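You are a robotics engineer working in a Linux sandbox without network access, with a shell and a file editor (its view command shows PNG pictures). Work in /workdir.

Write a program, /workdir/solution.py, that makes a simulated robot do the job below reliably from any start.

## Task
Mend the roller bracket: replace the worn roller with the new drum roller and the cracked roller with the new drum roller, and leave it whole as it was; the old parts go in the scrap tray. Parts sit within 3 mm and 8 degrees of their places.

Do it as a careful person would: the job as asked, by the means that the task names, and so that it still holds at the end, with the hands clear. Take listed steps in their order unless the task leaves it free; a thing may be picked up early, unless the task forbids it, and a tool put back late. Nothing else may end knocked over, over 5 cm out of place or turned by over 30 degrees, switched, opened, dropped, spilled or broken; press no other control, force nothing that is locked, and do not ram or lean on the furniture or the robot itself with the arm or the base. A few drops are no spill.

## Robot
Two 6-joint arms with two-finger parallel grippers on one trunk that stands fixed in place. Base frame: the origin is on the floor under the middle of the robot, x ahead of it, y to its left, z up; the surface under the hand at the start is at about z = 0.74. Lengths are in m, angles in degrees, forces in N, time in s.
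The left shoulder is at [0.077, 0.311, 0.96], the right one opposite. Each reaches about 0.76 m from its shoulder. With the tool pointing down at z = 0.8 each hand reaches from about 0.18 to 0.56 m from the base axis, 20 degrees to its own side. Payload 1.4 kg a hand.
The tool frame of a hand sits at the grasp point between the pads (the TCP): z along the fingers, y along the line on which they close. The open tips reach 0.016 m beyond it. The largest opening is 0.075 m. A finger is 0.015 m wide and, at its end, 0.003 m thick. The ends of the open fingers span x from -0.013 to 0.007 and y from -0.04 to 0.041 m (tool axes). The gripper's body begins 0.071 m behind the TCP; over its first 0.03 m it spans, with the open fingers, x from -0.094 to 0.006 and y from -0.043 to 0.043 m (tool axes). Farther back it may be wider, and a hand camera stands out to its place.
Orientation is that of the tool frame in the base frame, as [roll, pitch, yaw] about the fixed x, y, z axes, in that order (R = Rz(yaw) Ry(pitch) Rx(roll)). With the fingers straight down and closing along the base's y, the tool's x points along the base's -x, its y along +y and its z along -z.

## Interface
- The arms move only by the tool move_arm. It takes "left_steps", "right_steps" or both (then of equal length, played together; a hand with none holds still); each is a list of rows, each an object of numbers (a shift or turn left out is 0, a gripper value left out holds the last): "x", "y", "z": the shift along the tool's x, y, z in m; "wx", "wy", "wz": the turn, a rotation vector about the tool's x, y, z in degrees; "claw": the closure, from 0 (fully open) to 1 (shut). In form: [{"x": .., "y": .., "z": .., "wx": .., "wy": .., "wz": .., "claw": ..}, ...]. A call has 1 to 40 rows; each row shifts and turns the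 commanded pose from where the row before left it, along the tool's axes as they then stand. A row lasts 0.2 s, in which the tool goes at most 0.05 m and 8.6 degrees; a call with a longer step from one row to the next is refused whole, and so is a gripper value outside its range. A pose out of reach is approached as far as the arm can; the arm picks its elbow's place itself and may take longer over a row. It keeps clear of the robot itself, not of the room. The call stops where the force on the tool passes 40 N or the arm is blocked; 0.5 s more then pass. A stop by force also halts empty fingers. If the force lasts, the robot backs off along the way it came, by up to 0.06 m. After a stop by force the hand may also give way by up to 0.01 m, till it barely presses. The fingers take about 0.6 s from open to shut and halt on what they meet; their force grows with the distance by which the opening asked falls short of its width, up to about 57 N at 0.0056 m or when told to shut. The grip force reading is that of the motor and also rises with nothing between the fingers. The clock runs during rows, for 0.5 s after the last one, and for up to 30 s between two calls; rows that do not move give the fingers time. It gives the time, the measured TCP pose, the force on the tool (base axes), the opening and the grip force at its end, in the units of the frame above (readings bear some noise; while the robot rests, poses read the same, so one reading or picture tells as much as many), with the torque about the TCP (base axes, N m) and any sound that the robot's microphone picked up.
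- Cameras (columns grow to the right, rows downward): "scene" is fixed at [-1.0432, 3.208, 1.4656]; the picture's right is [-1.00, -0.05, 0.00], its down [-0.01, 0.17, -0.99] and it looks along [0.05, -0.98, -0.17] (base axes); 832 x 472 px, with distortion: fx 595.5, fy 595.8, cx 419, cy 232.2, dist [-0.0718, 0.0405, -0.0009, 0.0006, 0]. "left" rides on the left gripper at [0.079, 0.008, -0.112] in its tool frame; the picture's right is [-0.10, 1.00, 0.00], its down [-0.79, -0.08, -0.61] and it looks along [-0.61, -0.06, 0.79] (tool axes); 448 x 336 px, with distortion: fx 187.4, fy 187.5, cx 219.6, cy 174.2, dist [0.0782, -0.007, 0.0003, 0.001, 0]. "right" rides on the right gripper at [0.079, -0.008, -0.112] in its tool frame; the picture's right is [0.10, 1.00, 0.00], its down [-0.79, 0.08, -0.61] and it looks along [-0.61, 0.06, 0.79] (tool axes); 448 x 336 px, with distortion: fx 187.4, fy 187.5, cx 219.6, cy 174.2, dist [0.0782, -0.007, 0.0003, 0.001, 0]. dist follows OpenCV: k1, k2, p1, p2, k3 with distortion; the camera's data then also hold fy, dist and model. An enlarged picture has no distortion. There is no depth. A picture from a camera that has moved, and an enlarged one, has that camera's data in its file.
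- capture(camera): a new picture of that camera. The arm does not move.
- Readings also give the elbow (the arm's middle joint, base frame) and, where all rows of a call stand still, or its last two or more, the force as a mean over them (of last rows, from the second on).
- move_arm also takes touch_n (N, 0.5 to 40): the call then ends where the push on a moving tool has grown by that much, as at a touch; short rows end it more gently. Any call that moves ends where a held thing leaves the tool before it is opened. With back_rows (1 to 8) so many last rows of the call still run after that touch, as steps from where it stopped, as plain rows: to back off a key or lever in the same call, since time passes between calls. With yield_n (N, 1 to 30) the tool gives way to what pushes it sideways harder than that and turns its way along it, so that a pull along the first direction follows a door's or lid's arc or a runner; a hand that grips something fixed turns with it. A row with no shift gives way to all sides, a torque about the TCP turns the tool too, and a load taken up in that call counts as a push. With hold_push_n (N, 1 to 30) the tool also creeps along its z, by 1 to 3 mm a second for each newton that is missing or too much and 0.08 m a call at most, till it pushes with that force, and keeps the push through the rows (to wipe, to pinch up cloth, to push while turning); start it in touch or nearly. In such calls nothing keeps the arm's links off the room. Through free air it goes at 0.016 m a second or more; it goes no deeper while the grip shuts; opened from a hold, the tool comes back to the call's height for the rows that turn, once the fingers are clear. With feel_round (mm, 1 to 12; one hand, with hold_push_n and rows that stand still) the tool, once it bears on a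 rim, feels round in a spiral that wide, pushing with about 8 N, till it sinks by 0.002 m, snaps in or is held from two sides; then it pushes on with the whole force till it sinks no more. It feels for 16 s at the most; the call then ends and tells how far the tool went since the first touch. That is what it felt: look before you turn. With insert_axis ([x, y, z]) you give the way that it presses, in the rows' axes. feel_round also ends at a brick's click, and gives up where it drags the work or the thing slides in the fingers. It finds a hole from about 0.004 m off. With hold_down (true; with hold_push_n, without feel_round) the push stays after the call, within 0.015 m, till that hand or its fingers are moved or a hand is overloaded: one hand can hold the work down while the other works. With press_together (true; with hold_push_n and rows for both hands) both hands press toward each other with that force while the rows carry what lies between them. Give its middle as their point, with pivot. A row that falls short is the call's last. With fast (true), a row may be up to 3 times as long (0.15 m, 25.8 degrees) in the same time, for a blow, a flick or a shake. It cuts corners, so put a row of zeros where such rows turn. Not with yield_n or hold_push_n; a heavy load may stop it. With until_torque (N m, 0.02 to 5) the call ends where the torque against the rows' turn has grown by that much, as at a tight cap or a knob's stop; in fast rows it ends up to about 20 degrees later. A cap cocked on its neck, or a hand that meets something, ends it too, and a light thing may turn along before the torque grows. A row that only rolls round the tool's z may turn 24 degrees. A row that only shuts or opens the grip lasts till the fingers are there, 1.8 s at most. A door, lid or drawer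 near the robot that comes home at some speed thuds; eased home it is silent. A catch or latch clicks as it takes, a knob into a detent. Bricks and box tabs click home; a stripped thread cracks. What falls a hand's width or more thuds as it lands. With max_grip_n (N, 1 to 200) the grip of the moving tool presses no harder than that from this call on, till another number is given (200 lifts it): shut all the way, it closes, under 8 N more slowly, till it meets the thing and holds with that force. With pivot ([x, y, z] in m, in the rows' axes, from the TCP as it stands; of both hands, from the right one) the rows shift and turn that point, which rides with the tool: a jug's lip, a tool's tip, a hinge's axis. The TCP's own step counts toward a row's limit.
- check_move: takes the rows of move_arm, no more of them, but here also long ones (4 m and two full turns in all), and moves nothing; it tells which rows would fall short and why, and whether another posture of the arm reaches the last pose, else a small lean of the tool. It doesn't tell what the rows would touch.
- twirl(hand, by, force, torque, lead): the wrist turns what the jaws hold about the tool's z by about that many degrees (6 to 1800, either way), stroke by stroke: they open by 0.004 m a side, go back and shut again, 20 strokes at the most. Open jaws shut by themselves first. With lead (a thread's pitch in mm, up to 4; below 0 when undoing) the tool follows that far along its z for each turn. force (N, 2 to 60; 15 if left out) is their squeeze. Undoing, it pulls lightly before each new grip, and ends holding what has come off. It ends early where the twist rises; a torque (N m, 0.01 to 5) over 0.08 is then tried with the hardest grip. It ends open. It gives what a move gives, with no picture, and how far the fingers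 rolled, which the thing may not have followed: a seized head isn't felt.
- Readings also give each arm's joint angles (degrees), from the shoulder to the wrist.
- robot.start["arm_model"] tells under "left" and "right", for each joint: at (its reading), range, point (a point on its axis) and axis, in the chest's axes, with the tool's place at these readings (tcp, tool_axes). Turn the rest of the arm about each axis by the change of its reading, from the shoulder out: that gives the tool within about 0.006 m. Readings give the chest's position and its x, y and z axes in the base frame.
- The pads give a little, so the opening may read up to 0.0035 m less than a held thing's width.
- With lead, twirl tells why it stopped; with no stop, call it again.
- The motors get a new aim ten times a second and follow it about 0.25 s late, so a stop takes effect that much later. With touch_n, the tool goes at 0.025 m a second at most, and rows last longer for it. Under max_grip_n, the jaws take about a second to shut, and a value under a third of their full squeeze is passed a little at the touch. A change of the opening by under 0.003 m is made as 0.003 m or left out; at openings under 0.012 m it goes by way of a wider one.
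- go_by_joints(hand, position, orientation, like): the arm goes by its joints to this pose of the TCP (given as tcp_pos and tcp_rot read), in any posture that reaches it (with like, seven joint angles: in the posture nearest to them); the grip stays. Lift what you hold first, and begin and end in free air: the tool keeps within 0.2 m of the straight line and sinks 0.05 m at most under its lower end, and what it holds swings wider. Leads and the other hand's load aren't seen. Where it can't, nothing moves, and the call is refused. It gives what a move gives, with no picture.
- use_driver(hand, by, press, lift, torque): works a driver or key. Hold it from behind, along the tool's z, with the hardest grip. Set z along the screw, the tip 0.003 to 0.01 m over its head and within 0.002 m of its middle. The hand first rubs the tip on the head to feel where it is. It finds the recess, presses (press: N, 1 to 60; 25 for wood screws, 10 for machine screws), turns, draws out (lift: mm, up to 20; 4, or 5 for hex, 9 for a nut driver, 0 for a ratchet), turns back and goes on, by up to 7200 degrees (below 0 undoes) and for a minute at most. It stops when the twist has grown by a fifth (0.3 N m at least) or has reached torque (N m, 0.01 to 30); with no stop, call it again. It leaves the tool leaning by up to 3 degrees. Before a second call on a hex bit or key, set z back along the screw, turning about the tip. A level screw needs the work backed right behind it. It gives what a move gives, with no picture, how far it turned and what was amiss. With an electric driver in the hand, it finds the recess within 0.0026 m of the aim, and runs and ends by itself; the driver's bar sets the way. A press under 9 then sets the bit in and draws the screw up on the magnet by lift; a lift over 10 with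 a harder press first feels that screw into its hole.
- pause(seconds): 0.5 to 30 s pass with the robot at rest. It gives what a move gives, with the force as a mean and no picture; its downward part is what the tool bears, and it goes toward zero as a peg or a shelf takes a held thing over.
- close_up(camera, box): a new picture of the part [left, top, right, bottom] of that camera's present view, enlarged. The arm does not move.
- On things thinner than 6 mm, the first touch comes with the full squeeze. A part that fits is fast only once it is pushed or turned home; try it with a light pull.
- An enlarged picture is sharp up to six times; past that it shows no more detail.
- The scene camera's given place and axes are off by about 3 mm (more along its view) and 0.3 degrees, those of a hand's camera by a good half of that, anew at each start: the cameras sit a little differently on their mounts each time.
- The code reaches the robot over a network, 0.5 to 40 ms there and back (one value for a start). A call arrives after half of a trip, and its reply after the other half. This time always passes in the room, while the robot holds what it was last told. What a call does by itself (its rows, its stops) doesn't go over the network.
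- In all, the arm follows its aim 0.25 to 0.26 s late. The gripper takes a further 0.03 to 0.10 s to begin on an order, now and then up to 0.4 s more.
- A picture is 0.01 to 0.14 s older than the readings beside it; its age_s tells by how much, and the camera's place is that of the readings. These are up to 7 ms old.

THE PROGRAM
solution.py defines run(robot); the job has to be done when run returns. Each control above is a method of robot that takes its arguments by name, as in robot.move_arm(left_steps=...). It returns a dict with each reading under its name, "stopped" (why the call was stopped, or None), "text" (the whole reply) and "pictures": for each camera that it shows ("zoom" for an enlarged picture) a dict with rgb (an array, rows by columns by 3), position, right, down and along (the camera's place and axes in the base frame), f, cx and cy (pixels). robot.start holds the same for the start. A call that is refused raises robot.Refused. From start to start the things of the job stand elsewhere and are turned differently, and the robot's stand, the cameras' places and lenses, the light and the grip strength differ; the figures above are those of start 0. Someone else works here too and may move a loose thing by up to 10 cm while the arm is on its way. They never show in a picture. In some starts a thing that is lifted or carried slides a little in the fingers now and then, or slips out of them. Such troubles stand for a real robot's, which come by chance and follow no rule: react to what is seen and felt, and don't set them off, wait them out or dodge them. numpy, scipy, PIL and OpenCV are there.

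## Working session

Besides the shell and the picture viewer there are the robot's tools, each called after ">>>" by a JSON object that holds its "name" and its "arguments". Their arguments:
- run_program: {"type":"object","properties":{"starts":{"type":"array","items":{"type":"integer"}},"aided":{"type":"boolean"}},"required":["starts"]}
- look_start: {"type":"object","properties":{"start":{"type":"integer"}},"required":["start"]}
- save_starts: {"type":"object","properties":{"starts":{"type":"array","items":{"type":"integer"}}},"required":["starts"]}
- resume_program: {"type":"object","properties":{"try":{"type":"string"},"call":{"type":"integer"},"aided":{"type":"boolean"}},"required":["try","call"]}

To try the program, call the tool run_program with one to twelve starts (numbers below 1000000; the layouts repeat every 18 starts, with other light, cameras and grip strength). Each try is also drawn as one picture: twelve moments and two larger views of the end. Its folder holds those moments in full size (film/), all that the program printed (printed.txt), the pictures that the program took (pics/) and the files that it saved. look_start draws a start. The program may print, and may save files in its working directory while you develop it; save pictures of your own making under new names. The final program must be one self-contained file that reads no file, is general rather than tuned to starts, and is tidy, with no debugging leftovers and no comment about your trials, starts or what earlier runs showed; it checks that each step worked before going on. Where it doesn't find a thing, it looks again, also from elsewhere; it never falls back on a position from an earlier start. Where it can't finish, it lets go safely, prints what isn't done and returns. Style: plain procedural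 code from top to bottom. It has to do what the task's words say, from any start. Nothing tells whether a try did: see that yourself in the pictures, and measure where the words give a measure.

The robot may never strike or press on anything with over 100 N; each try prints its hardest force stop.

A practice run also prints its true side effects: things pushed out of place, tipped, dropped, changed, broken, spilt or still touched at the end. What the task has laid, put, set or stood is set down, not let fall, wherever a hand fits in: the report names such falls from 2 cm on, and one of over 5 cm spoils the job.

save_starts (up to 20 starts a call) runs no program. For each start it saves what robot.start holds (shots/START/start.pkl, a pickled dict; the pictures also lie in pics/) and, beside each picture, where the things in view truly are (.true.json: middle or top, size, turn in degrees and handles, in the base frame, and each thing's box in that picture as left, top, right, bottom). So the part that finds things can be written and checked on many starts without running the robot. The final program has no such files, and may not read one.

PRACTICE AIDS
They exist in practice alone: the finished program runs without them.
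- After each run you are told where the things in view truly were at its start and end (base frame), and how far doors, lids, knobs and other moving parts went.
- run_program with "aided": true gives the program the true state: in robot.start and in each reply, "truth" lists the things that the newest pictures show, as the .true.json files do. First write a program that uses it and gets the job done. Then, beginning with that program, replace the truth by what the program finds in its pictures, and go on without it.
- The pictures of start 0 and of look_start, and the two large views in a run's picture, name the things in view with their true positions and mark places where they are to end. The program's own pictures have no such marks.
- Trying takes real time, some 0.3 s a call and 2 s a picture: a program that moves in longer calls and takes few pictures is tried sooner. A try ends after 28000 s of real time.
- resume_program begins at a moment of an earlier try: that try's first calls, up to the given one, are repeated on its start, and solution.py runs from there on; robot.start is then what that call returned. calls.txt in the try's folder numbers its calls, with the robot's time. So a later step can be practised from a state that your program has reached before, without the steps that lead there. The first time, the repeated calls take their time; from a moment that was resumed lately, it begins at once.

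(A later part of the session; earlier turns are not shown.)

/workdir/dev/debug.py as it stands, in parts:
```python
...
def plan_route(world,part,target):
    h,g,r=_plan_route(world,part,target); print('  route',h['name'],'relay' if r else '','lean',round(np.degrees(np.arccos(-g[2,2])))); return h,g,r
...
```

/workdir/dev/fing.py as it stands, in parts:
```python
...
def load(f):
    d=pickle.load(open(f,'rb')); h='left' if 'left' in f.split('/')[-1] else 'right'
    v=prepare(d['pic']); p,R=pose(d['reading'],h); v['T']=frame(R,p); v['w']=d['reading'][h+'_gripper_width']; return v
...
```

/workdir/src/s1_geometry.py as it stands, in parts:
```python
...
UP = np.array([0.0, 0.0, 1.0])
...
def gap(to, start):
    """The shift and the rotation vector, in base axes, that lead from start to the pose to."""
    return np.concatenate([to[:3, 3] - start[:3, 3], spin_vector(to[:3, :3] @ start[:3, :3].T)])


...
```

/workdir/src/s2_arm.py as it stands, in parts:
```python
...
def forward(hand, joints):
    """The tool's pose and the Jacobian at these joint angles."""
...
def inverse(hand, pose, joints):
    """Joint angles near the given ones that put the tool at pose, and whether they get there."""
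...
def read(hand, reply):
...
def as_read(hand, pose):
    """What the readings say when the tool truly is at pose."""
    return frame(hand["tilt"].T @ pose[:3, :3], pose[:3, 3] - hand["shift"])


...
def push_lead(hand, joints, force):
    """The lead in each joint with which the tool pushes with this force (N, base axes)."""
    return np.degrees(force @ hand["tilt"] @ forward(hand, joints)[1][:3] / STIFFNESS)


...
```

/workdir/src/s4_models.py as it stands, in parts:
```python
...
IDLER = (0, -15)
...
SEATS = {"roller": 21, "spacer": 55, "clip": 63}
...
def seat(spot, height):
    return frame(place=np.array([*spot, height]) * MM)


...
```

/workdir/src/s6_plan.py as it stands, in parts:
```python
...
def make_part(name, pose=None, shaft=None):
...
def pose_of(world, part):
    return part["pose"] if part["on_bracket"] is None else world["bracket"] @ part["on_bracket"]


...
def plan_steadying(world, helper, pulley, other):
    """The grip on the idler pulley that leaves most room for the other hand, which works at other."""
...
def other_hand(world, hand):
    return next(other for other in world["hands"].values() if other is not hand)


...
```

```bash
cd /workdir; cat src/s7*.py src/s8*.py
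```

```text
# ------------------------------------------------------------------------------------ looking

def adopt(hand, pose, height, level):
    """Take a fitted pose of something that stands upright at this height: its lean and its rise
    are errors of the hand's readings.  Gives the thing's pose."""
    if level:
        turn = np.cross(pose[:3, 2], UP)
        pose = turned_about(pose, turn, where(hand)[:3, 3])
        hand["tilt"] = spin(turn) @ hand["tilt"]
    hand["shift"] = hand["shift"] + UP * (height - pose[2, 3])
    return upright((*pose[:2, 3], height), yaw_of(pose))


def screens_in(world, hand, view, part=None):
    """The solids in the view that may hide the part (or, with no part, the bracket)."""
    screens = list(view["screens"])
    for other in world["hands"].values():
        if other is not hand and norm(where(other)[:3, 3] - where(hand)[:3, 3]) < 0.3:
            screens += [solid(apply(where(other), corners)) for corners in gripper_corners(other["width"])]
    others = [(other, other["pose"]) for other in loose_parts(world) if other is not part]
    if hand["held"] is not None and hand["held"] is not part:
        others.append((hand["held"], view["tool"] @ inv(hand["held"]["grip"])))
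    for other, pose in others:
        screens += placed(SHAPES[other["kind"]], pose)["solids"]
    if part is not None:
        screens += placed(bracket_shape(world), world["bracket"])["solids"]
    return screens


def see_bracket(world, hand, view, reach, lean=1.5):
    """Bring the bracket's pose and the hand's tilt, which is in doubt by lean degrees, up to date.
    Tells whether the bracket was seen."""
    shape, prior = bracket_shape(world), world["bracket"]
    screens = screens_in(world, hand, view)
    starts = [prior] + sweep(view, shape, [prior], reach, 7, 3)
    pose, score = best_fit(view, shape, starts, (8, 8, 6, lean, lean, 3), screens, (6, 4, 3, 2, 1.5, 1.2))
    if score < 0.45:
        return False
    world["bracket"] = adopt(hand, pose, TABLE, True)
    aim_view(hand, view)
    return True


def see_loose(world, hand, part, view, reach):
    """Bring a loose part's pose up to date.  Tells whether it was seen."""
    shape, prior = SHAPES[part["kind"]], part["pose"]
    big = part["kind"] == "roller"
    turns = (-12, 0, 12) if part["kind"] == "clip" else (0,)
    starts = [prior] + sweep(view, shape, [prior @ upright(yaw=yaw) for yaw in turns], reach, 7, 3)
    leeway = (8, 8, 6, 1.2, 1.2, 0.1) if big else (6, 6, 2.5, 0.5, 0.5, 12 if len(turns) > 1 else 0.1)
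    pose, score = best_fit(view, shape, starts, leeway, screens_in(world, hand, view, part), (6, 4, 3, 2, 1.5, 1.2))
    if score < 0.42:
        return False
    part["pose"] = adopt(hand, pose, prior[2, 3], big)
    return True


def held_pose(hand):
    return where(hand) @ inv(hand["held"]["grip"])


def see_held(hand):
    """Bring up to date how the part sits in the fingers.  Tells whether it was seen there.
    The picture is not trusted for how far from the camera a small part is."""
    part = hand["held"]
    if hand["width"] < 0.6 * part["width"]:
        return False
    prior = frame(where(hand)[:3, :3] @ part["first grip"][:3, :3].T, held_pose(hand)[:3, 3])
    view = take_view(hand, apply(prior, UP * part["height"] / 2), part["radius"] + 0.014)
    ahead = unit(np.cross(view["tool"][:3, 1], prior[:3, 2]))
    own = frame(np.column_stack([ahead, np.cross(prior[:3, 2], ahead), prior[:3, 2]]), prior[:3, 3])
    shape = placed(SHAPES[part["kind"]], inv(own) @ prior)
    starts = [own @ frame(place=(x * MM, 0, z * MM))
              for x, z in ((0, 0), (3, 0), (-3, 0), (0, -3), (0, 3), (-4, -5), (0, -8))]
    pose, score = best_fit(view, shape, starts, (3, 1, 2, 1, 4, 3 if part["kind"] == "clip" else 0.1),
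                           view["screens"], (5, 3, 2, 1.5, 1.2))
    if score < 0.42:
        return False
    pose = pose @ inv(own) @ prior
    if part["kind"] != "roller":
        sight = unit(apply(pose, UP * part["height"] / 2) - view["frame"][:3, 3])
        pose = raised(pose, gap(prior, pose)[:3] @ sight, sight)
    part["grip"] = inv(pose) @ view["tool"]
    return True


def see_tray(world, hand):
    """Bring the pose of the scrap tray and of what lies in it up to date."""
    pose, old = search_tray([take_view(hand)], 0.25), world["tray"]
    if pose is None:
        raise Trouble("the scrap tray was not seen")
    pose = upright(pose[:3, 3], yaw_of(old) + wrapped(yaw_of(pose) - yaw_of(old), 180))
    for part in world["parts"]:
        if part["scrapped"]:
            part["pose"] = pose @ inv(old) @ part["pose"]
    world["tray"] = pose


def shows_on_shaft(world, hand, part, view):
    """Whether the view shows the part where it belongs on its shaft."""
    shape, pose = SHAPES[part["kind"]], pose_of(world, part)
    found, score = fit(view, shape, pose, pose, (1, 1, 2, 1, 1, 5), screens_in(world, hand, view), (3, 2, 1.5, 1.2))
    return score > 0.42 and norm(gap(found, pose)[:3]) < 0.003


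def shows_washer(world, hand, shaft):
    """Whether the red thrust washer lies on its seat under the roller that the hand has raised."""
    foot = seat(SHAFTS[shaft], 0)
    view = take_view(hand, apply(world["bracket"] @ foot, UP * 0.02), 0.07)
    see_bracket(world, hand, view, 0.006, 0.5)
    washer, plate = (tone_on(view, FRAME, world["bracket"], apply(foot, ring[:, :3]), screens_in(world, hand, view))
                     for ring in (circle(10, SEATS["roller"]), circle(26, PLATE / MM)))
    return washer[1] - plate[1] > 0.5


def look(world, hand, part, reach):
    """Look closely at a part where it is believed to be."""
    pose = pose_of(world, part)
    if part["on_bracket"] is not None:
        view = take_view(hand, np.array([*pose[:2, 3], TABLE + 0.035]), 0.075)
        seen = see_bracket(world, hand, view, reach)
    else:
        view = take_view(hand, apply(pose, UP * part["height"] / 2), part["radius"] + reach + 0.008)
        seen = see_loose(world, hand, part, view, reach)
    if not seen:
        raise Trouble(f"the {part['name']} is not where it was")
    return view


def lookouts(world, centre):
    """Hands and their poses for looking at the table about centre, the most telling first."""
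    found = []
    for hand in world["hands"].values():
        for x, y in ((0, 0), (-0.1, 0), (0.1, 0), (0, 0.13), (0, -0.13)):
            tip = np.array([max(centre[0] + x, 0.32), centre[1] + y, TABLE + 0.2])
            reach = tip[:2] - hand["points"][0, :2]
            tip[:2] -= reach * max(0, 1 - 0.44 / norm(reach))
            pose = stance(tip, np.degrees(np.arctan2(reach[1], reach[0])), 8)
            if strain(hand, pose, OPENING, obstacles(world), 0.01) < np.inf:
                found.append((np.hypot(x, y) + 0.3 * norm(reach), hand, pose))
    return [entry[1:] for entry in sorted(found, key=lambda entry: entry[0])[:6]]


def search_part(world, hand, part):
    """Scan the table under the hand for a loose part, piece by piece.  Gives its pose or None."""
    shape, clip = SHAPES[part["kind"]], part["kind"] == "clip"
    others = [other for other in loose_parts(world) if other is not part]
    best = (0.5, None)
    for x in (-0.075, 0.01, 0.095):
        for y in (-0.1, 0, 0.1):
            centre = np.array([*where(hand)[:2, 3] + (x, y), TABLE + TRAY_FLOOR / 2])
            view = take_view(hand, centre, 0.06 + part["radius"])
            starts = [upright(centre, yaw) for yaw in (range(0, 120, 15) if clip else (0,))]
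            pose, score = best_fit(view, shape, sweep(view, shape, starts, 0.06, 5, 4),
                                   (8, 8, 6, 1, 1, 10 if clip else 0.1), screens_in(world, hand, view, part))
            if score > best[0] and all(norm(gap(pose, other["pose"])[:2]) > other["radius"] for other in others):
                if part["kind"] != "roller" or is_blue(view, pose) == part["name"].startswith("new"):
                    best = (score, upright((*pose[:2, 3], floor_at(world, pose[:3, 3])), yaw_of(pose)))
    return best[1]


def relocate_bracket(world, hand):
    """Find the bracket in a whole picture, should someone have moved it.  Tells if it was seen."""
    view = take_view(hand)
    pose, score = search_bracket(world, view, yaw_of(world["bracket"]) + np.arange(-40, 41, 8))
    if score > 0.42:
        world["bracket"] = adopt(hand, pose, TABLE, True)
    return score > 0.42


def find(world, part):
    """Look for a part that is not where it was believed to be, from one place after another."""
    for hand, pose in lookouts(world, pose_of(world, part)[:3, 3]):
        park(world, other_hand(world, hand))
        travel(world, hand, pose)
        if relocate_bracket(world, hand) and part["shaft"] is not None:
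            before = part["on_bracket"]
            if before is None:
                part["on_bracket"] = seat(SHAFTS[part["shaft"]], SEATS[part["kind"]])
            view = take_view(hand, np.array([*pose_of(world, part)[:2, 3], TABLE + 0.035]), 0.075)
            if see_bracket(world, hand, view, 0.02) and shows_on_shaft(world, hand, part, view):
                part.update(pose=None, known={})
                return
            part["on_bracket"] = before
        pose = search_part(world, hand, part)
        if pose is not None:
            part.update(pose=pose, on_bracket=None, known={})
            return
    raise Trouble(f"the {part['name']} was not found")


# ------------------------------------------------------------------------------------ handling

def over_shaft(part):
    """How far a part has to rise to be clear of its shaft."""
    return 0 if part["on_bracket"] is None else SHAFT_TOP * MM - part["on_bracket"][2, 3]


def grasp(world, hand, part, grip):
    """Close the fingers on a part, looking at it afresh on the way."""
    def goal(height):
        return raised(pose_of(world, part) @ grip, height)

    over = max(part["height"], over_shaft(part)) - part["above"]
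    jaws(hand, part["opening"])
    hand["tilt"], hand["shift"] = part["known"].get(hand["name"], (hand["tilt"], hand["shift"]))
    travel(world, hand, goal(over + 0.035))
    look(world, hand, part, 0.03)
    glide(hand, [goal(over + 0.02), goal(over + 0.008)], 0.008)
    look(world, hand, part, 0.008)
    settle(hand, goal(over + 0.008), (0.002, 0.004))
    glide(hand, [goal(-0.0005)], 0.005, free=False)
    look(world, hand, part, 0.005)
    settle(hand, goal(0), (0.0016, 0.0014), tries=5)
    part["grip"] = part["first grip"] = inv(pose_of(world, part)) @ where(hand)
    jaws(hand, 0)
    if abs(hand["width"] - part["width"] + 0.001) > 0.0035:
        raise Trouble(f"the fingers missed the {part['name']}")


def take_up(hand, part):
    part.update(pose=None, on_bracket=None, known={})
    hand["held"] = part


def check_held(hand):
    if not see_held(hand):
        raise Trouble(f"the {hand['held']['name']} is not in the fingers as it should be")


def let_go(hand, part, rise):
    jaws(hand, part["opening"])
    hand["held"] = None
    glide(hand, [raised(where(hand), rise)], 0.01)


def leave_washer(world, hand, shaft):
    """Raise a roller on its shaft.  If the washer clings to it, rub that off against the shaft."""
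    start = where(hand)
    for force, top, turn in ((0, 0, 0), (5, 0.018, 0), (5, 0.048, 45), (7, 0.048, 135), (8, 0.048, 270)):
        if force:
            glide(hand, [raised(start, 0.002)], 0.005, free=False)
            heights = np.arange(0.004, top, 0.002)
            glide(hand, [raised(start, height) for height in heights], 0.001, free=False,
                  pushes=[force * bearing(turn + 45 * index) + UP for index in range(len(heights))])
            jaws(hand, 0)
        glide(hand, [raised(start, 0.036)], 0.005, free=False)
        if shows_washer(world, hand, shaft):
            return
    glide(hand, [start], 0.005, free=False)
    raise Trouble("the washer would not stay on its seat")


def lift(world, hand, part, grip):
    """Take a part and draw it straight up, clear of its shaft if it is on one."""
    grasp(world, hand, part, grip)
    clear = raised(where(hand), over_shaft(part) + 0.018)
    on_washer = part["kind"] == "roller" and part["on_bracket"] is not None
    take_up(hand, part)
    if on_washer:
        leave_washer(world, hand, part["shaft"])
    glide(hand, [clear], 0.005, free=False)


def pull_off(world, hand, clip, grip):
    """Pull a clip off its shaft while the other hand holds the bracket down by the idler pulley."""
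    helper, pulley = other_hand(world, hand), make_part("idler pulley")
    pulley["on_bracket"] = seat(IDLER, SEATS["roller"])
    grasp(world, helper, pulley, plan_steadying(world, helper, pulley, pose_of(world, clip) @ grip))
    steady = helper["joints"]
    bear(helper, steady, np.linspace(0, -32, 9)[1:])
    try:
        grasp(world, hand, clip, grip)
        joints, start = hand["joints"], where(hand)
        for force in range(8, 45, 3):
            bear(hand, joints, [force - 1.5, force], rest=1)
            if where(hand)[2, 3] - start[2, 3] > 0.018 + 0.00045 * force:
                break
        else:
            bear(hand, joints, np.linspace(force, 0, 7))
            raise Trouble("the clip did not come off")
        take_up(hand, clip)
        glide(hand, [raised(start, where(hand)[2, 3] - start[2, 3])])
    finally:
        bear(helper, steady, np.linspace(-32, 0, 7)[1:])
        let_go(helper, pulley, 0.07)
        park(world, helper)


def set_down(world, hand, pose):
    """Stand the held part at pose, let go of it and see that it stands there."""
    part = hand["held"]
    travel(world, hand, raised(pose @ part["grip"], 0.025))
    check_held(hand)
    if not touch_down(hand, raised(pose @ part["grip"], 0.002), 0.03):
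        raise Trouble(f"nothing was felt under the {part['name']}")
    jaws(hand, 0)
    part["pose"] = adopt(hand, held_pose(hand), pose[2, 3], False)
    let_go(hand, part, part["height"] + 0.02)
    look(world, hand, part, 0.008)
    part["known"] = {hand["name"]: (hand["tilt"], hand["shift"])}


def scrap(world, hand):
    """Stand the held roller in the scrap tray."""
    part = hand["held"]
    travel(world, hand, raised(spot_in_tray(world, hand) @ part["grip"], 0.07))
    see_tray(world, hand)
    set_down(world, hand, spot_in_tray(world, hand))
    part["scrapped"] = True


def press_home(hand):
    """Press the held clip down, harder and harder, till it is heard to snap."""
    joints, force = hand["joints"], 2
    while "snap" not in hand["heard"] and force < 34:
        force += 4
        bear(hand, joints, [2 - force, -force])
    bear(hand, joints, np.linspace(-force, 0, 6))


def over_seat(world, hand, home, height):
    """The tool's pose with the held part at this height over its home on the bracket."""
    return raised(world["bracket"] @ home, height) @ hand["held"]["grip"]


def see_shaft(world, hand, home, reach):
    """Look at the held part and its shaft.  Gives the part's offset from home and the line of sight."""
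    check_held(hand)
    view = take_view(hand, apply(world["bracket"], (*home[:2, 3], 0.054)), 0.08)
    if not see_bracket(world, hand, view, reach, 0.6):
        raise Trouble("the bracket is not where it was")
    middle = apply(held_pose(hand), UP * hand["held"]["height"] / 2)
    return gap(held_pose(hand), world["bracket"] @ home)[:3], unit(middle - view["frame"][:3, 3])


def work_down(world, hand, home):
    """Lower the held part from over its shaft to its home.  Where it comes to rest, its place on
    the line of sight is known: on the shaft's tip it is pushed towards the axis, and further down
    it is worked round and round."""
    part = hand["held"]
    entry = height = SHAFT_TOP * MM - home[2, 3]
    for force in (4, 5, 7, 10, 13, 13, 0):
        touch_down(hand, over_seat(world, hand, home, height - 0.006), height + 0.004)
        jaws(hand, 0)
        offset, sight = see_shaft(world, hand, home, 0.008)
        truly = offset - sight * (offset[:2] @ sight[:2]) / (sight[:2] @ sight[:2])
        beside = norm(truly - offset) > 0.014 or norm(truly[:2]) > 0.008
        if "snap" in hand["heard"] or (norm(truly) < 0.0032 and not beside):
            return
        if beside or not force:
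            raise Trouble(f"the {part['name']} did not go down the shaft")
        pushes = [4 * bearing(yaw) - force * UP for yaw in range(0, 720, 45)]
        if truly[2] > entry - 0.005:
            truly = offset + sight * (entry - offset[2]) / sight[2]
            pushes = [-share * force * unit(truly * [1, 1, 0]) - 3 * UP for share in np.linspace(0, 0.8, 8)]
        part["grip"] = inv(frame(place=truly - offset) @ held_pose(hand)) @ where(hand)
        glide(hand, [over_seat(world, hand, home, truly[2] - 0.002)] * len(pushes), free=False, pushes=pushes)
        height = gap(where(hand), over_seat(world, hand, home, 0))[2]


def fit_on(world, hand, shaft):
    """Put the held part on a shaft, down to its seat, and press it home if it is a clip."""
    part = hand["held"]
    part["shaft"] = shaft
    pose = best_setting(world, hand, part, part["grip"], world["bracket"] @ seat(SHAFTS[shaft], SEATS[part["kind"]]))[1]
    if pose is None:
        raise Trouble(f"the shaft is out of reach with the {part['name']}")
    home = inv(world["bracket"]) @ pose
    entry = SHAFT_TOP * MM - home[2, 3]

    travel(world, hand, over_seat(world, hand, home, entry + 0.028))
    see_bracket(world, hand, take_view(hand), 0.03)
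    see_shaft(world, hand, home, 0.03)
    glide(hand, [over_seat(world, hand, home, entry + height) for height in (0.016, 0.006)], 0.005)
    see_shaft(world, hand, home, 0.008)
    settle(hand, over_seat(world, hand, home, entry + 0.005), (0.0008, 0.003), inv(part["grip"])[:3, 3])
    hand["heard"] = ""
    work_down(world, hand, home)
    if part["kind"] == "clip":
        press_home(hand)
    part["on_bracket"] = home
    let_go(hand, part, entry + 0.02)
    if not shows_on_shaft(world, hand, part, look(world, hand, part, 0.008)):
        raise Trouble(f"the {part['name']} does not show on its seat")
    if part["kind"] == "clip" and "snap" not in hand["heard"]:
        raise Trouble("the clip did not snap home")


# ------------------------------------------------------------------------------------ the job

def holder(world, part):
    return next((hand for hand in world["hands"].values() if hand["held"] is part), None)


def recover(world, part):
    """After a mishap: get the hands clear, keep the part if it is still held, or else find it."""
    for hand in world["hands"].values():
        if hand["held"] is part and (part["on_bracket"] is not None or hand["width"] < 0.6 * part["width"]):
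            part["pose"] = upright((*held_pose(hand)[:2, 3], TABLE))
            hand["held"] = None
        jaws(hand, max(part["opening"], hand["width"]) if hand["held"] is None else 0)
        if where(hand)[2, 3] < TABLE + 0.11:
            glide(hand, [raised(where(hand), TABLE + 0.12 - where(hand)[2, 3])], 0.008, free=False)
        if where(hand)[2, 3] < TABLE + 0.1:
            raise Trouble(f"the {hand['name']} hand is caught")
        reset_aim(hand)
    if holder(world, part) is None:
        find(world, part)
    else:
        relocate_bracket(world, holder(world, part))


def advance(world, part, to):
    """Take the part one stage towards its place.  Tells whether it has got there."""
    if to == part["shaft"] and part["on_bracket"] is not None and part["kind"] != "clip":
        return True
    target = None
    if to == "tray":
        spots, room = tray_spots(world)
        target = upright(spots[np.argmin(norm(spots[:, :2], axis=1) - 2 * np.minimum(room, 0.06))])
    elif to != "aside":
        target = world["bracket"] @ seat(SHAFTS[to], SEATS[part["kind"]])
    hand, relay = holder(world, part), False
    if hand is None:
        hand, grip, relay = plan_route(world, part, target)
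        park(world, other_hand(world, hand))
        (pull_off if part["kind"] == "clip" and part["on_bracket"] is not None else lift)(world, hand, part, grip)
        check_held(hand)
    elif target is not None:
        relay = best_setting(world, hand, part, part["grip"], target)[1] is None
    if relay or to == "aside":
        set_down(world, hand, spot_on_table(world, hand, other_hand(world, hand) if relay else None))
    elif to == "tray":
        scrap(world, hand)
    else:
        fit_on(world, hand, to)
    return not relay


def bring(world, part, to):
    """Bring a part "aside" on the table, to the scrap "tray" or onto the shaft of that number."""
    upset = False
    for _ in range(8):
        try:
            if upset:
                recover(world, part)
                upset = False
            if advance(world, part, to):
                return
        except Trouble as trouble:
            print(f"Trying again: {trouble}.")
            upset = True
    raise Trouble(f"the {part['name']} could not be brought to its place")


def replace_roller(world, shaft):
    clip, spacer, old = (part for part in world["parts"] if part["shaft"] == shaft)
    spares = [part for part in world["parts"] if part["shaft"] is None]
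    new = min(spares, key=lambda part: part["pose"][0, 3])
    for part, to in ((clip, "aside"), (spacer, "aside"), (old, "tray"), (new, shaft), (spacer, shaft), (clip, shaft)):
        bring(world, part, to)


def stand_clear(world):
    """Lay down whatever is still held and take both hands away."""
    for hand in world["hands"].values():
        try:
            if hand["held"] is not None:
                set_down(world, hand, spot_on_table(world, hand))
        except Trouble as trouble:
            print(f"Trouble in laying a part down: {trouble}.")
        try:
            park(world, hand)
        except Trouble as trouble:
            print(f"The {hand['name']} hand is not clear: {trouble}.")


def run(robot):
    world = dict(hands={name: make_hand(robot, name) for name in ("left", "right")},
                 bracket=None, tray=None, bare=None, parts=[])
    olds = ["worn roller", "cracked roller"]
    for shaft, old in enumerate(olds):
        world["parts"] += [make_part(name, shaft=shaft) for name in ("clip", "spacer", old)]
    try:
        survey(world)
        for shaft in range(len(SHAFTS)):
            replace_roller(world, shaft)
            olds.pop(0)
    except Trouble as trouble:
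        print(f"Not done: replacing the {' and the '.join(olds)}, because {trouble}.")
    stand_clear(world)
```

```bash
cd /workdir; cat dev/debug.py dev/xr.py dev/x9.py dev/ed.py dev/sum.sh dev/mk.sh; cat dev/lib.py
```

```text
import pickle,time,sys
np.set_printoptions(suppress=True,precision=1,linewidth=200)
DBG=dict(n=0,calls=0,t0=time.time(),robot=None)
class Counted:
    def __init__(s,r): s.r=r; s.start=r.start; s.Refused=r.Refused
    def __getattr__(s,k):
        f=getattr(s.r,k)
        def g(*a,**kw):
            DBG['calls']+=1; r=f(*a,**kw)
            if 'truth' in r: DBG['truth']=r['truth']
            return r
        return g
def overlay(v,items,screens,sc=1.5):
    im=cv2.resize(v['rgb'],None,fx=sc,fy=sc,interpolation=cv2.INTER_CUBIC)
    im=(255*(im/255.)**0.8).astype(np.uint8)
    for (sh,T),col in zip(items,[(0,255,0),(255,0,255)]):
        _,uv,n=seen_edges(v,sh,T,screens)
        for u in uv: cv2.circle(im,tuple(np.round(((u+0.5)*sc-0.5)*8).astype(int)),6,col,-1,cv2.LINE_AA,3)
    return im
def slim(v): return {k:x for k,x in v.items() if k not in('tone','tensor','maps','im')}
_take_view=take_view
def take_view(hand,*a,**k):
    v=_take_view(hand,*a,**k); v['n']=DBG['calls']; return v
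_best_fit=best_fit
def best_fit(view,shape,starts,leeway,screens,*a):
    pose,score=_best_fit(view,shape,starts,leeway,screens,*a)
    who=sys._getframe(1).f_code.co_name
    if pose is not None and who.startswith(('see_','search_')):
        e=gap(pose,starts[0]); k=len(seen_edges(view,shape,pose,screens)[0]); who=who.replace('see_','')
        print(f"    v{view['n']} {who} {score:.2f}/{k} d={e[:3]*1000} r={np.degrees(e[3:])}")
        cv2.imwrite(f"v{view['n']:03d}_{who}.jpg",overlay(view,[(shape,pose)],screens)[...,::-1])
        pickle.dump(dict(view=slim(view),shape=shape,starts=starts,pose=pose,leeway=leeway,screens=screens,truth=DBG.get('truth')),open(f"v{view['n']:03d}_{who}.pkl",'wb'))
    return pose,score
_fit=fit
def fit(view,shape,pose,*a):
    p,s=_fit(view,shape,pose,*a)
    if sys._getframe(1).f_code.co_name=='shows_on_shaft': print(f"    v{view['n']} onshaft {s:.2f} d={gap(p,pose)[:3]*1000} r={np.degrees(gap(p,pose)[3:])}")
    return p,s
_read=read
def read(hand,reply):
    _read(hand,reply)
    odd=[l for l in reply['text'].split('\n') if l and not l.startswith(('left','right','chest','time'))]
    if odd and DBG['calls']>0: print('    !!',DBG['calls'],hand['name'],[o[:130] for o in odd],reply.get('heard'))
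_glide=glide
def glide(hand,goals,*a,**k):
    _glide(hand,goals,*a,**k); e=gap(where(hand),goals[-1])
    print(f"  {DBG['calls']} {hand['name'][0]} {'PUSH' if k.get('pushes') else 'glide'} {apply(goals[-1],TIP)*1000} e={e[:3]*1000} r={np.degrees(norm(e[3:])):.1f} F={np.array(hand['reply'][hand['name']+'_wrist_force'])}")
_settle=settle
def settle(hand,goal,within,point=TIP,*a,**k):
    n=DBG['calls']; e0=apply(where(hand),point)-apply(goal,point); ok=_settle(hand,goal,within,point,*a,**k)
    if DBG['calls']>n: print(f"  {DBG['calls']} {hand['name'][0]} settle {DBG['calls']-n} {e0*1000} -> {(apply(where(hand),point)-apply(goal,point))*1000} r={np.degrees(gap(where(hand),goal)[3:])} {ok}")
    return ok
_jaws=jaws
def jaws(hand,opening,*a,**k):
    p=where(hand); _jaws(hand,opening,*a,**k)
    print(f"  {DBG['calls']} {hand['name'][0]} jaws {opening*1000:.0f} -> {hand['width']*1000:.1f} moved={gap(where(hand),p)[:3]*1000}"+(f" z={(held_pose(hand)[2,3]-TABLE)*1000:.1f}" if hand['held'] else ''))
_bear=bear
def bear(hand,joints,forces,*a,**k):
    p=forward(hand,joints)[0]; _bear(hand,joints,forces,*a,**k); e=gap(hand['pose'],p); r=hand['reply']
    F=lambda n:np.array(r.get(n+'_mean force',r[n+'_wrist_force']))
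    print(f"  {DBG['calls']} {hand['name'][0]} bear {forces[-1]:.0f} d={e[:3]*1000} L={F('left')} R={F('right')} w={hand['width']*1000:.1f}")
def save_state(world,tag):
    H=world['hands']; keep={n:(h['robot'],h['reply']) for n,h in H.items()}
    for h in H.values(): h['robot']=None; h['reply']={k:v for k,v in h['reply'].items() if k!='pictures'}
    pickle.dump((world,tag),open(f"state{DBG['calls']:03d}.pkl",'wb'))
    for n,h in H.items(): h['robot'],h['reply']=keep[n]
def load_state(robot,path):
    world,tag=pickle.load(open(path,'rb')); robot=Counted(robot); DBG['calls']=int(path[-7:-4])
    for h in world['hands'].values(): h['robot']=robot
    return world,tag
def traced(name):
    f=globals()[name]
    def g(world,part,*a):
        idx=[p is part for p in world['parts']].index(True)
        print('#',name,part['name'],*a,'call',DBG['calls'],'real',round(time.time()-DBG['t0']),'cpu',round(time.process_time())); save_state(world,(name,idx,*a))
        return f(world,part,*a)
    globals()[name]=g
for _n in('advance','recover'): traced(_n)
_plan_route=plan_route
def plan_route(world,part,target):
    h,g,r=_plan_route(world,part,target); print('  route',h['name'],'relay' if r else '','lean',round(np.degrees(np.arccos(-g[2,2])))); return h,g,r
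_see_tray=see_tray
def see_tray(world,hand):
    o=world['tray']; _see_tray(world,hand); t=world['tray']; print('    tray',t[:2,3]*1000,round(yaw_of(t)),'was',o[:2,3]*1000,round(yaw_of(o)))
_shows_washer=shows_washer
def shows_washer(world,hand,shaft):
    ok=_shows_washer(world,hand,shaft); print('  washer',ok,DBG.get('tones')); return ok
_tone_on=tone_on
def tone_on(*a,**k):
    t=_tone_on(*a,**k); DBG['tones']=(DBG.get('tones',[])+[np.round(t.astype(float),2).tolist()])[-2:]; return t
_see_shaft=see_shaft
def see_shaft(world,hand,home,reach):
    o,s=_see_shaft(world,hand,home,reach); t=o-s*(o[:2]@s[:2])/(s[:2]@s[:2]); tip=o+s*(SHAFT_TOP*MM-home[2,3]-o[2])/s[2]
    true=[(x['centre'],x['tilt']) for x in DBG.get('truth',[]) if x['name'].endswith(hand['held']['kind']) and norm(x['centre'][:2]-held_pose(hand)[:2,3])<0.04]
    print('    offset',o*1000,'axis',t*1000,'tip',tip*1000,'true',true,'W' if sys._getframe(1).f_code.co_name=='work_down' else '')
    return o,s
_run=run
def run(robot):
    _run(Counted(robot)); print((' '*99+'\n')*20+'calls',DBG['calls'],'real',round(time.time()-DBG['t0']))
def snap(hand,name,centre=None,radius=None):
    v=take_view(hand,centre,radius); cv2.imwrite(name+'.png',v['rgb'][...,::-1]); pickle.dump(slim(v),open(name+'.pkl','wb'))
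    print('  snap',name,'t',hand['reply']['time'],[(t['name'][:6],t['centre'],t['yaw'],t['tilt']) for t in DBG.get('truth',[]) if t['name'].startswith(('thrust','worn','crack'))]); return v
def resume(robot,path):
    world,tag=load_state(robot,path); P=world['parts']; part=P[tag[1]]; to=tag[2] if len(tag)>2 else None
    return world,P,part,to
def resume(robot,path):
    world,tag=load_state(robot,path); P=world['parts']; part=P[tag[1]]; to=tag[2] if len(tag)>2 else None
    return world,P,part,to
def run(robot):
    world,P,part,to=resume(robot,'/workdir/runs/017_start39/state082.pkl')
    for h in world['hands'].values(): reset_aim(h) if 0 else None
    try:
        for p,t in ((P[2],'tray'),(P[6],0),(P[1],0),(P[0],0)): bring(world,p,t)
        for h in world['hands'].values():
            park(world,h); p=h['pose']; reset_aim(h); print('reset',gap(h['pose'],p)[:3]*1000); glide(h,[raised(where(h),-0.05)]); glide(h,[raised(where(h),0.05)])
    finally: print((' '*99+'\n')*20)
def sub(path, old, new, count=1):
    path='/workdir/src/'+path
    s=open(path).read()
    assert s.count(old)>=1, (path, old[:70])
    open(path,'w').write(s.replace(old,new,count))
def setfn(path, name, text):
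    """replace a whole top-level function"""
    import re
    path='/workdir/src/'+path
    s=open(path).read()
    m=re.search(r'^def '+name+r'\(.*?(?=^\S|\Z)', s, re.S|re.M)
    i=m.start(); m2=re.search(r'\n\n\n(?=\S)|\n*\Z', s[i:]); j=i+m2.start()
    open(path,'w').write(s[:i]+text.strip('\n')+s[j:])
G,A,V,M,S,P,H,J=['s1_geometry.py','s2_arm.py','s3_vision.py','s4_models.py','s5_survey.py','s6_plan.py','s7_handle.py','s8_job.py']
#!/bin/bash
# one line per try: troubles and rounds
for d in "$@"; do echo "== $d $(grep -E '^calls' $d/printed.txt) rounds: $(awk '/^# advance/{if(n)printf "%d ",n; n=0} / W$/{n++} END{if(n)printf "%d",n}' $d/printed.txt) washer: $(grep '  washer' $d/printed.txt | awk '{printf "%s ",substr($2,1,1)}') relay: $(grep -c 'relay' $d/printed.txt)"; grep -E -A1 'Trying|Not done|Trouble|not clear|Error' $d/printed.txt | grep -v '^--' | cut -c1-150 | head -${N:-8}; done
#!/bin/bash
cd /workdir; cat src/s[1-9]*.py dev/debug.py "$@" > solution.py; python3 -m py_compile solution.py
import pickle,glob,time,sys
exec(''.join(open(f).read() for f in sorted(glob.glob('/workdir/src/s[1-9]*.py'))))
np.set_printoptions(suppress=True,precision=2,linewidth=200)
LAY=pickle.load(open('/workdir/dev/layouts.pkl','rb'))
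def overlay(v,items,sc=2,screens=None):
    im=cv2.resize(v['rgb'],None,fx=sc,fy=sc,interpolation=cv2.INTER_CUBIC)
    im=(255*(im/255.)**0.8).astype(np.uint8)
    for (sh,T),col in zip(items,[(0,255,0),(255,0,255),(255,255,0),(0,255,255)]*3):
        _,uv,n=seen_edges(v,sh,T,v['screens'] if screens is None else screens)
        for u in uv: cv2.circle(im,tuple(np.round(((u+0.5)*sc-0.5)*8).astype(int)),6,col,-1,cv2.LINE_AA,3)
    return im
def sheet(ims,cols,name='/tmp/m1.png',size=None):
    if size: ims=[cv2.resize(i,None,fx=size/i.shape[1],fy=size/i.shape[1],interpolation=cv2.INTER_AREA) for i in ims]
    h=max(i.shape[0] for i in ims);w=max(i.shape[1] for i in ims)
    W=np.zeros((h*((len(ims)+cols-1)//cols),w*cols,3),np.uint8)
    for k,i in enumerate(ims): W[h*(k//cols):h*(k//cols)+i.shape[0],w*(k%cols):w*(k%cols)+i.shape[1]]=i
    cv2.imwrite(name,W[...,::-1])
def load_survey(d):
    S=pickle.load(open(d+'/survey.pkl','rb'))
    class R: start=S['start']
    H={n:make_hand(R,n) for n in('left','right')}
    V={n:[] for n in H}
    for n,v in S['views']: V[n].append(aim_view(H[n],make_view(v)))
    return H,V,LAY[int(d.split('start')[1])%18]
```

```bash
cd /workdir; grep -v 'stops so far' runs/025_start43/printed.txt | grep -n -B22 -A14 'blocked' | cut -c1-230 | head -90
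```

```text
27-  35 l glide [522.3 157.3 849. ] e=[-2.8 -0.1 -1.2] r=0.4 F=[-8.6  2.1 -1.3]
28-    v36 bracket 0.70/475 d=[ -0.7 -10.8   3.8] r=[-0.8 -0.8 -2.3]
29-  37 l glide [524.9 147.7 822. ] e=[ 2.3 -0.9  2.8] r=0.3 F=[0.6 1.4 2.7]
30-    v38 bracket 0.71/515 d=[ 0.1 -0.9  0.2] r=[-0.2  0.1  0. ]
31-  39 l settle 1 [ 2.1 -0.3  3. ] -> [1.6 1.1 3.2] r=[ 0.1 -0.2  0.3] True
32-  40 l glide [525.1 147.1 804.5] e=[1.7 0.1 2.2] r=0.5 F=[ 0.4 -0.1  2. ]
33-    v41 bracket 0.66/520 d=[-0.4 -0.   0.1] r=[-0.   0.  -0.1]
34-  45 l settle 4 [2.1 0.1 1.7] -> [0.8 0.3 0.7] r=[-0.  -0.4  0.1] True
35-  46 l jaws 0 -> 25.5 moved=[0.6 0.2 1.3]
36-  47 l bear 8 d=[0.8 0.3 1.7] L=[ 0.3  0.1 -5. ] R=[-0.4 -0.6 28.7] w=25.5
37-  48 l bear 11 d=[1.2 0.9 2.5] L=[ 0.9  0.5 -7.3] R=[-0.8 -0.3 30.1] w=25.5
38-  49 l bear 14 d=[1.7 1.1 3.3] L=[ 3.4 -0.3 -8.5] R=[-0.5 -0.4 28.4] w=25.5
39-  50 l bear 17 d=[1.6 0.6 4.2] L=[  1.2   0.5 -10.5] R=[-0.3  0.2 28.4] w=25.5
40-  51 l bear 20 d=[2.  0.9 4.6] L=[ -1.7   1.4 -12.6] R=[-1.2 -0.5 28.9] w=25.5
41-  52 l bear 23 d=[2.9 1.9 5.5] L=[ -0.7   0.  -15.2] R=[-1.   0.  29.5] w=25.5
42-  53 l bear 26 d=[3.2 2.3 6.2] L=[ -2.6   0.7 -17. ] R=[ 0.4 -0.6 27.6] w=25.5
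43-  54 l bear 29 d=[3.5 2.3 7. ] L=[ -4.    0.3 -20.9] R=[-1.3  0.1 29.7] w=25.5
44-  55 l bear 32 d=[3.8 2.1 7.7] L=[ -2.4   0.2 -20.8] R=[-0.4  0.5 28. ] w=25.5
45-  57 r bear 0 d=[ 46.2  32.3 182.2] L=[ 0.8 -0.1 -2.2] R=[ 0.3  0.3 -0.6] w=48.6
46-  58 r jaws 68 -> 67.6 moved=[-36.7 -31.9 177.7]
47-  59 r glide [ 512.2   37.2 1218.9] e=[-151.1 -121.6  115.7] r=35.2 F=[-0.5  1.3 -4.3]
48-  60 r glide [ 280. -470.  970.] e=[ 3.7  0.6 -0.9] r=1.1 F=[-2.7  3.8 -4.5]
49:Trying again: the left arm was stopped (stopped in row 3 (left hand): the arm was blocked; the commanded pose is now the measured one).
50-# recover clip call 60 real 319 cpu 15
51-  61 l jaws 46 -> 46.3 moved=[ 0.8  0.8 -0.3]
52-  62 l glide [527.9 150.4 843.6] e=[ 0.9 -1.   3.9] r=0.5 F=[-0.2  0.9 -4.2]
53-  64 r jaws 68 -> 67.6 moved=[ 0.6  1.1 -0.1]
54-  66 l glide [478.5 165.  940. ] e=[ 0.3  1.5 -1. ] r=0.1 F=[-11.4   3.2  -5. ]
55-    v67 search_bracket 0.49/1128 d=[ 0.4 -2.5 -4.8] r=[0.5 0.3 0.1]
56-    v68 bracket 0.72/437 d=[2.2 0.4 1. ] r=[ 0.4 -0.8 -0. ]
57-    v68 onshaft 0.85 d=[-0.3  0.2  0.4] r=[0.2 0.  0.3]
58-# advance clip aside call 68 real 329 cpu 17
59-  route left  lean 20
60-  69 r jaws 68 -> 67.6 moved=[-0.4 -0.3 -0.1]
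61-  70 r glide [493.1  26.3 849. ] e=[-3.   0.2 -2. ] r=0.4 F=[-6.2 -5.   0. ]
62-    v71 bracket 0.45/588 d=[ 0.8  9.5 -1.3] r=[0.2 0.4 0.8]
63-Trying again: the idler pulley is not where it was.
```

```bash
cd /workdir; grep -v 'stops so far' runs/025_start40/printed.txt | grep -E 'bear|blocked|Trying|^#|pop' | cut -c1-170 | sed -n 20,140p
```

```text
  228 l bear -14 d=[-2.1 -0.1 -2.3] L=[ 0.8 -0.6  8.2] R=[ 0.1  0.7 -3.2] w=25.3
  229 l bear -18 d=[-2.8  0.2 -3.6] L=[ 1.5 -1.3 12.7] R=[-0.5  0.6 -3.5] w=25.3
  230 l bear -22 d=[-4.   0.7 -4.5] L=[ 0.8 -0.8 16. ] R=[-0.2  0.5 -3.3] w=25.3
  231 l bear -26 d=[-4.6  0.7 -6. ] L=[ 0.2 -0.6 20.7] R=[ 0.2  0.7 -3.5] w=25.3
  232 l bear 0 d=[-0.2  0.4 -1.5] L=[-2.1 -0.1  2.1] R=[ 0.   0.4 -3.2] w=25.3
# advance clip aside call 235 real 647 cpu 28
  245 l bear -32 d=[-10.8   0.5 -15.2] L=[ 2.7 -0.9 22.9] R=[-0.4  0.6 -3.2] w=48.4
  256 r bear 8 d=[1.  1.4 2.4] L=[ 1.  -0.9 23.7] R=[-1.8  0.  -4. ] w=25.5
  257 r bear 11 d=[1.8 1.6 3.2] L=[ 1.7 -0.2 25. ] R=[-5.8 -3.3 -8.4] w=25.5
  258 r bear 14 d=[1.8 3.  4.3] L=[ 0.9 -1.1 23.6] R=[ 0.5 -0.3 -8.7] w=25.5
  259 r bear 17 d=[2.2 3.5 4.8] L=[ 0.1 -1.  24.3] R=[ -5.5  -3.2 -11.7] w=25.5
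  261 l bear 0 d=[ 1.6 -0.1  3.6] L=[ 4.4 -0.8 -5.1] R=[-3.  -1.3 -0.2] w=48.4
Trying again: the right arm was stopped (stopped in row 3 (right hand): the arm was blocked; the commanded pose is now the measured one).
# recover clip call 264 real 813 cpu 30
# advance clip aside call 273 real 836 cpu 32
  284 l bear -32 d=[-10.8   0.2 -15.1] L=[-0.6 -0.2 24.2] R=[-3.5  3.5 -3.5] w=48.0
  294 r bear 8 d=[0.7 1.7 2.6] L=[-1.4  0.8 25. ] R=[-3.2 -1.9 -4.7] w=25.3
  295 r bear 11 d=[1.1 2.4 3.7] L=[-0.2  0.7 24.1] R=[ 1.3  0.9 -4.8] w=25.3
  296 r bear 14 d=[1.7 2.7 4.5] L=[-1.2  0.3 25.6] R=[-3.4 -2.7 -8.3] w=25.3
  298 l bear 0 d=[ 0.5 -1.9  3.9] L=[ 4.2 -2.1 -6.6] R=[-3.3 -2.3  1.5] w=48.0
Trying again: the right arm was stopped (stopped in row 3 (right hand): the arm was blocked; the commanded pose is now the measured one).
# recover clip call 301 real 991 cpu 34
# advance clip aside call 310 real 1014 cpu 36
  321 l bear -32 d=[-10.2   1.  -15.2] L=[-0.3 -1.4 23.6] R=[-3.6  3.5 -3.7] w=47.7
  331 r bear 8 d=[1.5 1.2 2.3] L=[ 0.6 -1.2 23.5] R=[-1.2 -0.8 -5.1] w=25.5
  332 r bear 11 d=[2.3 1.6 2.9] L=[-0.7 -1.  24.7] R=[-6.6 -6.5 -9.7] w=25.5
  333 r bear 14 d=[2.5 1.9 4.2] L=[-0.3 -1.  25.3] R=[ 2.7  0.3 -9.6] w=25.5
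  334 r bear 17 d=[3.2 2.2 5. ] L=[ 0.2 -1.7 24. ] R=[ -0.8  -1.9 -11.2] w=25.5
  336 l bear 0 d=[ 1.8 -1.9  2.8] L=[ 2.1 -1.6 -5. ] R=[-2.3 -0.6  0.2] w=47.7
Trying again: the right arm was stopped (stopped in row 3 (right hand): the arm was blocked; the commanded pose is now the measured one).
# recover clip call 339 real 1181 cpu 38
# advance clip aside call 348 real 1201 cpu 41
  361 l bear -32 d=[-11.3  -0.3 -14.3] L=[ 3.5 -1.3 22.2] R=[-4.1  3.7 -3. ] w=47.7
  370 r bear 8 d=[1.  1.7 2.2] L=[ 3.  -1.4 23.7] R=[-4.8 -3.9 -5.8] w=25.5
  371 r bear 11 d=[1.3 2.2 3.5] L=[ 3.2 -2.4 24.2] R=[ 1.8  1.8 -7.1] w=25.5
  372 r bear 14 d=[1.8 2.6 4.2] L=[ 3.4 -0.7 23.8] R=[ -2.4  -0.8 -11.3] w=25.5
  373 r bear 17 d=[1.8 3.6 5.3] L=[ 2.  -0.9 24.5] R=[  2.2   2.6 -12.8] w=25.5
  375 l bear 0 d=[ 1.  -1.   3.9] L=[ 3.  -1.7 -4.8] R=[-3.6 -2.5  0.9] w=47.7
Trying again: the right arm was stopped (stopped in row 3 (right hand): the arm was blocked; the commanded pose is now the measured one).
# recover clip call 378 real 1355 cpu 43
# advance clip aside call 387 real 1378 cpu 45
  398 l bear -32 d=[-10.7   0.4 -15.3] L=[ 2.1 -0.6 22.6] R=[-3.7  3.5 -3.3] w=48.0
  407 r bear 8 d=[1.5 0.9 2.1] L=[-0.3 -0.3 25.7] R=[-0.2 -0.3 -5.4] w=25.5
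  408 r bear 11 d=[1.4 2.  2.9] L=[-0.2 -0.7 25.9] R=[ 1.9 -0.1 -7.3] w=25.5
  409 r bear 14 d=[2.  2.3 4. ] L=[ 0.8 -0.1 24.9] R=[  2.2   2.5 -10.4] w=25.5
  410 r bear 17 d=[ 48.4  35.4 137.6] L=[ 2.  -1.  22.7] R=[-0.4 -1.3  0.9] w=25.5
  412 l bear 0 d=[-0.6 -1.2 -0.3] L=[-1.9  1.1  3.8] R=[0.8 0.8 1.2] w=47.7
# advance spacer aside call 424 real 1556 cpu 48
# advance cracked roller tray call 448 real 1592 cpu 51
# advance new roller 1 call 483 real 1670 cpu 54
# advance spacer 1 call 529 real 1753 cpu 57
# advance clip 1 call 559 real 1790 cpu 60
  611 r bear -6 d=[-1.2 -0.9 -2. ] L=[-3.4 -4.2 -3.6] R=[-6.9 -4.1  3.5] w=25.3
  612 r bear -10 d=[-2.3 -1.6 -3.1] L=[-3.2 -4.4 -3.8] R=[-3.  -1.   6.7] w=25.3
  613 r bear -14 d=[-3.8 -2.3 -4.9] L=[-3.1 -4.6 -3.4] R=[-6.  -3.5 10.7] w=25.3
  614 r bear -18 d=[-4.9 -2.8 -6. ] L=[-3.5 -4.3 -3.9] R=[-3.  -0.3 14.7] w=25.3
  615 r bear -22 d=[ -6.8  -4.1 -10.2] L=[-3.4 -4.4 -4.2] R=[-1.2  1.1 18.5] w=25.3
  616 r bear 0 d=[-0.3 -0.2 -1.1] L=[-3.5 -4.2 -3.8] R=[-6.  -3.8 -1.1] w=25.3
```

```bash
cd /workdir; ls runs/025_start40 | grep -v '^v[0-9]' | head -40; grep -nE '^ *(25[5-9]|26[01])\b' runs/025_start40/calls.txt | cut -c1-420; echo; grep -nE '^ *(5[3-7])\b' runs/025_start43/calls.txt | cut -c1-420; grep -l blocked runs/*/printed.txt
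```

```text
calls.txt
film
film.png
pics
printed.txt
solution.py
state022.pkl
state069.pkl
state090.pkl
state123.pkl
state166.pkl
state199.pkl
state235.pkl
state264.pkl
state273.pkl
state301.pkl
state310.pkl
state339.pkl
state348.pkl
state378.pkl
state387.pkl
state424.pkl
state448.pkl
state483.pkl
state529.pkl
state559.pkl
255:255 353.5 s move_arm
256:256 354.8 s move_arm
257:257 355.9 s move_arm
258:258 357.1 s move_arm
259:259 358.2 s move_arm
260:260 359.8 s move_arm
261:261 361.0 s move_arm

53:53 79.1 s move_arm
54:54 80.2 s move_arm
55:55 81.4 s move_arm
56:56 83.0 s move_arm
57:57 85.1 s move_arm
runs/025_start40/printed.txt
runs/025_start43/printed.txt
```

```bash
cd /workdir; cat > dev/lead.py <<'E'
exec(open('/workdir/dev/lib.py').read())
import re
for d in sorted(glob.glob('/workdir/runs/02[2-5]_start*')):
    txt=open(d+'/printed.txt').read()
    for m in re.finditer(r'^# advance clip (aside|\d) call (\d+).*?(?=^# advance|\Z)',txt,re.S|re.M):
        try: world,tag=pickle.load(open(f'{d}/state{int(m[2]):03d}.pkl','rb'))
        except Exception as e: continue
        part=world['parts'][tag[1]]
        if m[1]!='aside' or part['on_bracket'] is None: continue
        hand,grip,_=plan_route(world,part,None)
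        helper=other_hand(world,hand); pulley=make_part('idler pulley'); pulley['on_bracket']=seat(IDLER,SEATS['roller'])
        g2=plan_steadying(world,helper,pulley,pose_of(world,part)@grip)
        b=[int(x) for x in re.findall(hand['name'][0]+r' bear (\d+)',m[0]) if int(x)>0]
        if not b: continue
        blocked='blocked' in m[0]
        for h,T,F,tagg in ((hand,pose_of(world,part)@grip,max(b)+(3 if blocked else 0),'BLOCKED' if blocked else 'pop'),(helper,pose_of(world,pulley)@g2,-32,'helper')):
            r=T[:2,3]-h['points'][0,:2]; j=np.array([-np.degrees(np.arctan2(r[1],r[0])),35,95,35,90,0]); j,ok=inverse(h,as_read(h,T),j)
            L=push_lead(h,j,UP*F); e=gap(forward(h,j+L)[0],forward(h,j)[0])
            print(d[-11:],m[2],h['name'][0],tagg.ljust(7),F,'j',j.round(),'lead',L.round(1),'pos',(e[:3]*1000).round(),round(norm(e[:3])*1000),'rot',round(np.degrees(norm(e[3:]))))
E
python3 dev/lead.py
```

```text
025_start40 22 l pop     29 j [ 16.  15. 126.  17.  84. -19.] lead [ 0.1 -6.5 -4.8 -6.4 -0.9 -0. ] pos [ 63. -21.  75.] 101 rot 18
025_start40 22 r helper  -32 j [ 43.  55.  70.  24.  83. -11.] lead [-0.1 12.5  7.8 18.3  2.  -0. ] pos [-128. -126. -133.] 223 rot 39
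025_start40 235 r BLOCKED 20 j [34. 62. 52. 28. 97.  5.] lead [  0.4  -8.6  -5.3 -13.7   0.7   0. ] pos [ 57.  42. 170.] 184 rot 28
025_start40 235 l helper  -32 j [ 28.  29. 119.  -7.  91.   2.] lead [ 0.   9.5  6.2 18.6 -0.3  0. ] pos [-142.   73.  -95.] 185 rot 34
025_start40 273 r BLOCKED 17 j [34. 62. 54. 27. 98.  4.] lead [  0.4  -7.2  -4.5 -11.7   0.5   0. ] pos [ 51.  39. 142.] 156 rot 23
025_start40 273 l helper  -32 j [ 28.  30. 119.  -8.  92.   2.] lead [-0.1  9.5  6.1 18.6 -0.3  0. ] pos [-142.   75.  -95.] 186 rot 34
025_start40 310 r BLOCKED 20 j [34. 62. 54. 27. 98.  4.] lead [  0.5  -8.5  -5.3 -13.7   0.6   0. ] pos [ 56.  43. 170.] 184 rot 28
025_start40 310 l helper  -32 j [ 28.  30. 119.  -8.  92.   2.] lead [-0.1  9.5  6.1 18.6 -0.3  0. ] pos [-142.   75.  -95.] 186 rot 34
025_start40 348 r BLOCKED 20 j [34. 62. 54. 27. 98.  4.] lead [  0.5  -8.5  -5.3 -13.7   0.6   0. ] pos [ 56.  43. 170.] 184 rot 28
025_start40 348 l helper  -32 j [ 28.  30. 119.  -8.  92.   2.] lead [-0.1  9.5  6.1 18.6 -0.4  0. ] pos [-142.   75.  -95.] 186 rot 34
025_start40 387 r pop     17 j [34. 62. 54. 27. 98.  4.] lead [  0.5  -7.2  -4.5 -11.7   0.5   0. ] pos [ 51.  39. 142.] 156 rot 23
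025_start40 387 l helper  -32 j [ 28.  30. 119.  -8.  92.   2.] lead [-0.   9.5  6.1 18.6 -0.4  0. ] pos [-141.   75.  -95.] 186 rot 34
025_start41 22 l pop     32 j [21. 39. 88. 36. 94. 19.] lead [-0.4 -9.9 -6.3 -7.1  1.   0. ] pos [ 72. -21. 124.] 145 rot 23
025_start41 22 r helper  -32 j [ 48.  36. 107.   4.  91.  -1.] lead [-0.4 10.3  6.9 18.6  0.3 -0. ] pos [-112. -127.  -96.] 195 rot 36
025_start41 245 r pop     26 j [ 39.  22. 116.  25.  85. -18.] lead [ 0.2 -6.4 -4.7 -5.8 -0.7  0. ] pos [47. 44. 72.] 96 rot 17
025_start41 245 l helper  -32 j [ 35.  25. 127.  -5.  84.  -3.] lead [ 0.4  8.7  6.3 18.6  0.7 -0. ] pos [-130.   92.  -72.] 175 rot 34
025_start42 22 l pop     35 j [ 18.  38.  91.  31.  84. -14.] lead [ -0.1 -10.8  -6.7  -7.9  -0.8  -0. ] pos [ 74. -25. 142.] 162 rot 25
025_start42 22 r helper  -32 j [40. 44. 93.  8. 87. -5.] lead [-0.1 11.3  7.2 18.6  1.   0. ] pos [-132. -114. -116.] 210 rot 37
025_start42 248 r pop     32 j [28. 39. 88. 32. 91.  2.] lead [  0.1 -10.1  -6.2  -7.5   0.1  -0. ] pos [ 64.  34. 134.] 152 rot 24
025_start42 248 l helper  -32 j [ 32.  34. 112.  -2.  83.  -9.] lead [ 0.1 10.   6.5 18.4  1.7  0. ] pos [-136.   91.  -99.] 191 rot 35
025_start43 22 l BLOCKED 35 j [ 17.  46.  77.  37.  84. -10.] lead [ -0.4 -11.8  -7.   -8.   -0.6   0. ] pos [ 73. -19. 161.] 178 rot 27
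025_start43 22 r helper  -32 j [36. 48. 85. 11. 88. -0.] lead [ 0.4 11.9  7.3 18.7  0.  -0. ] pos [-145. -104. -126.] 219 rot 38
```

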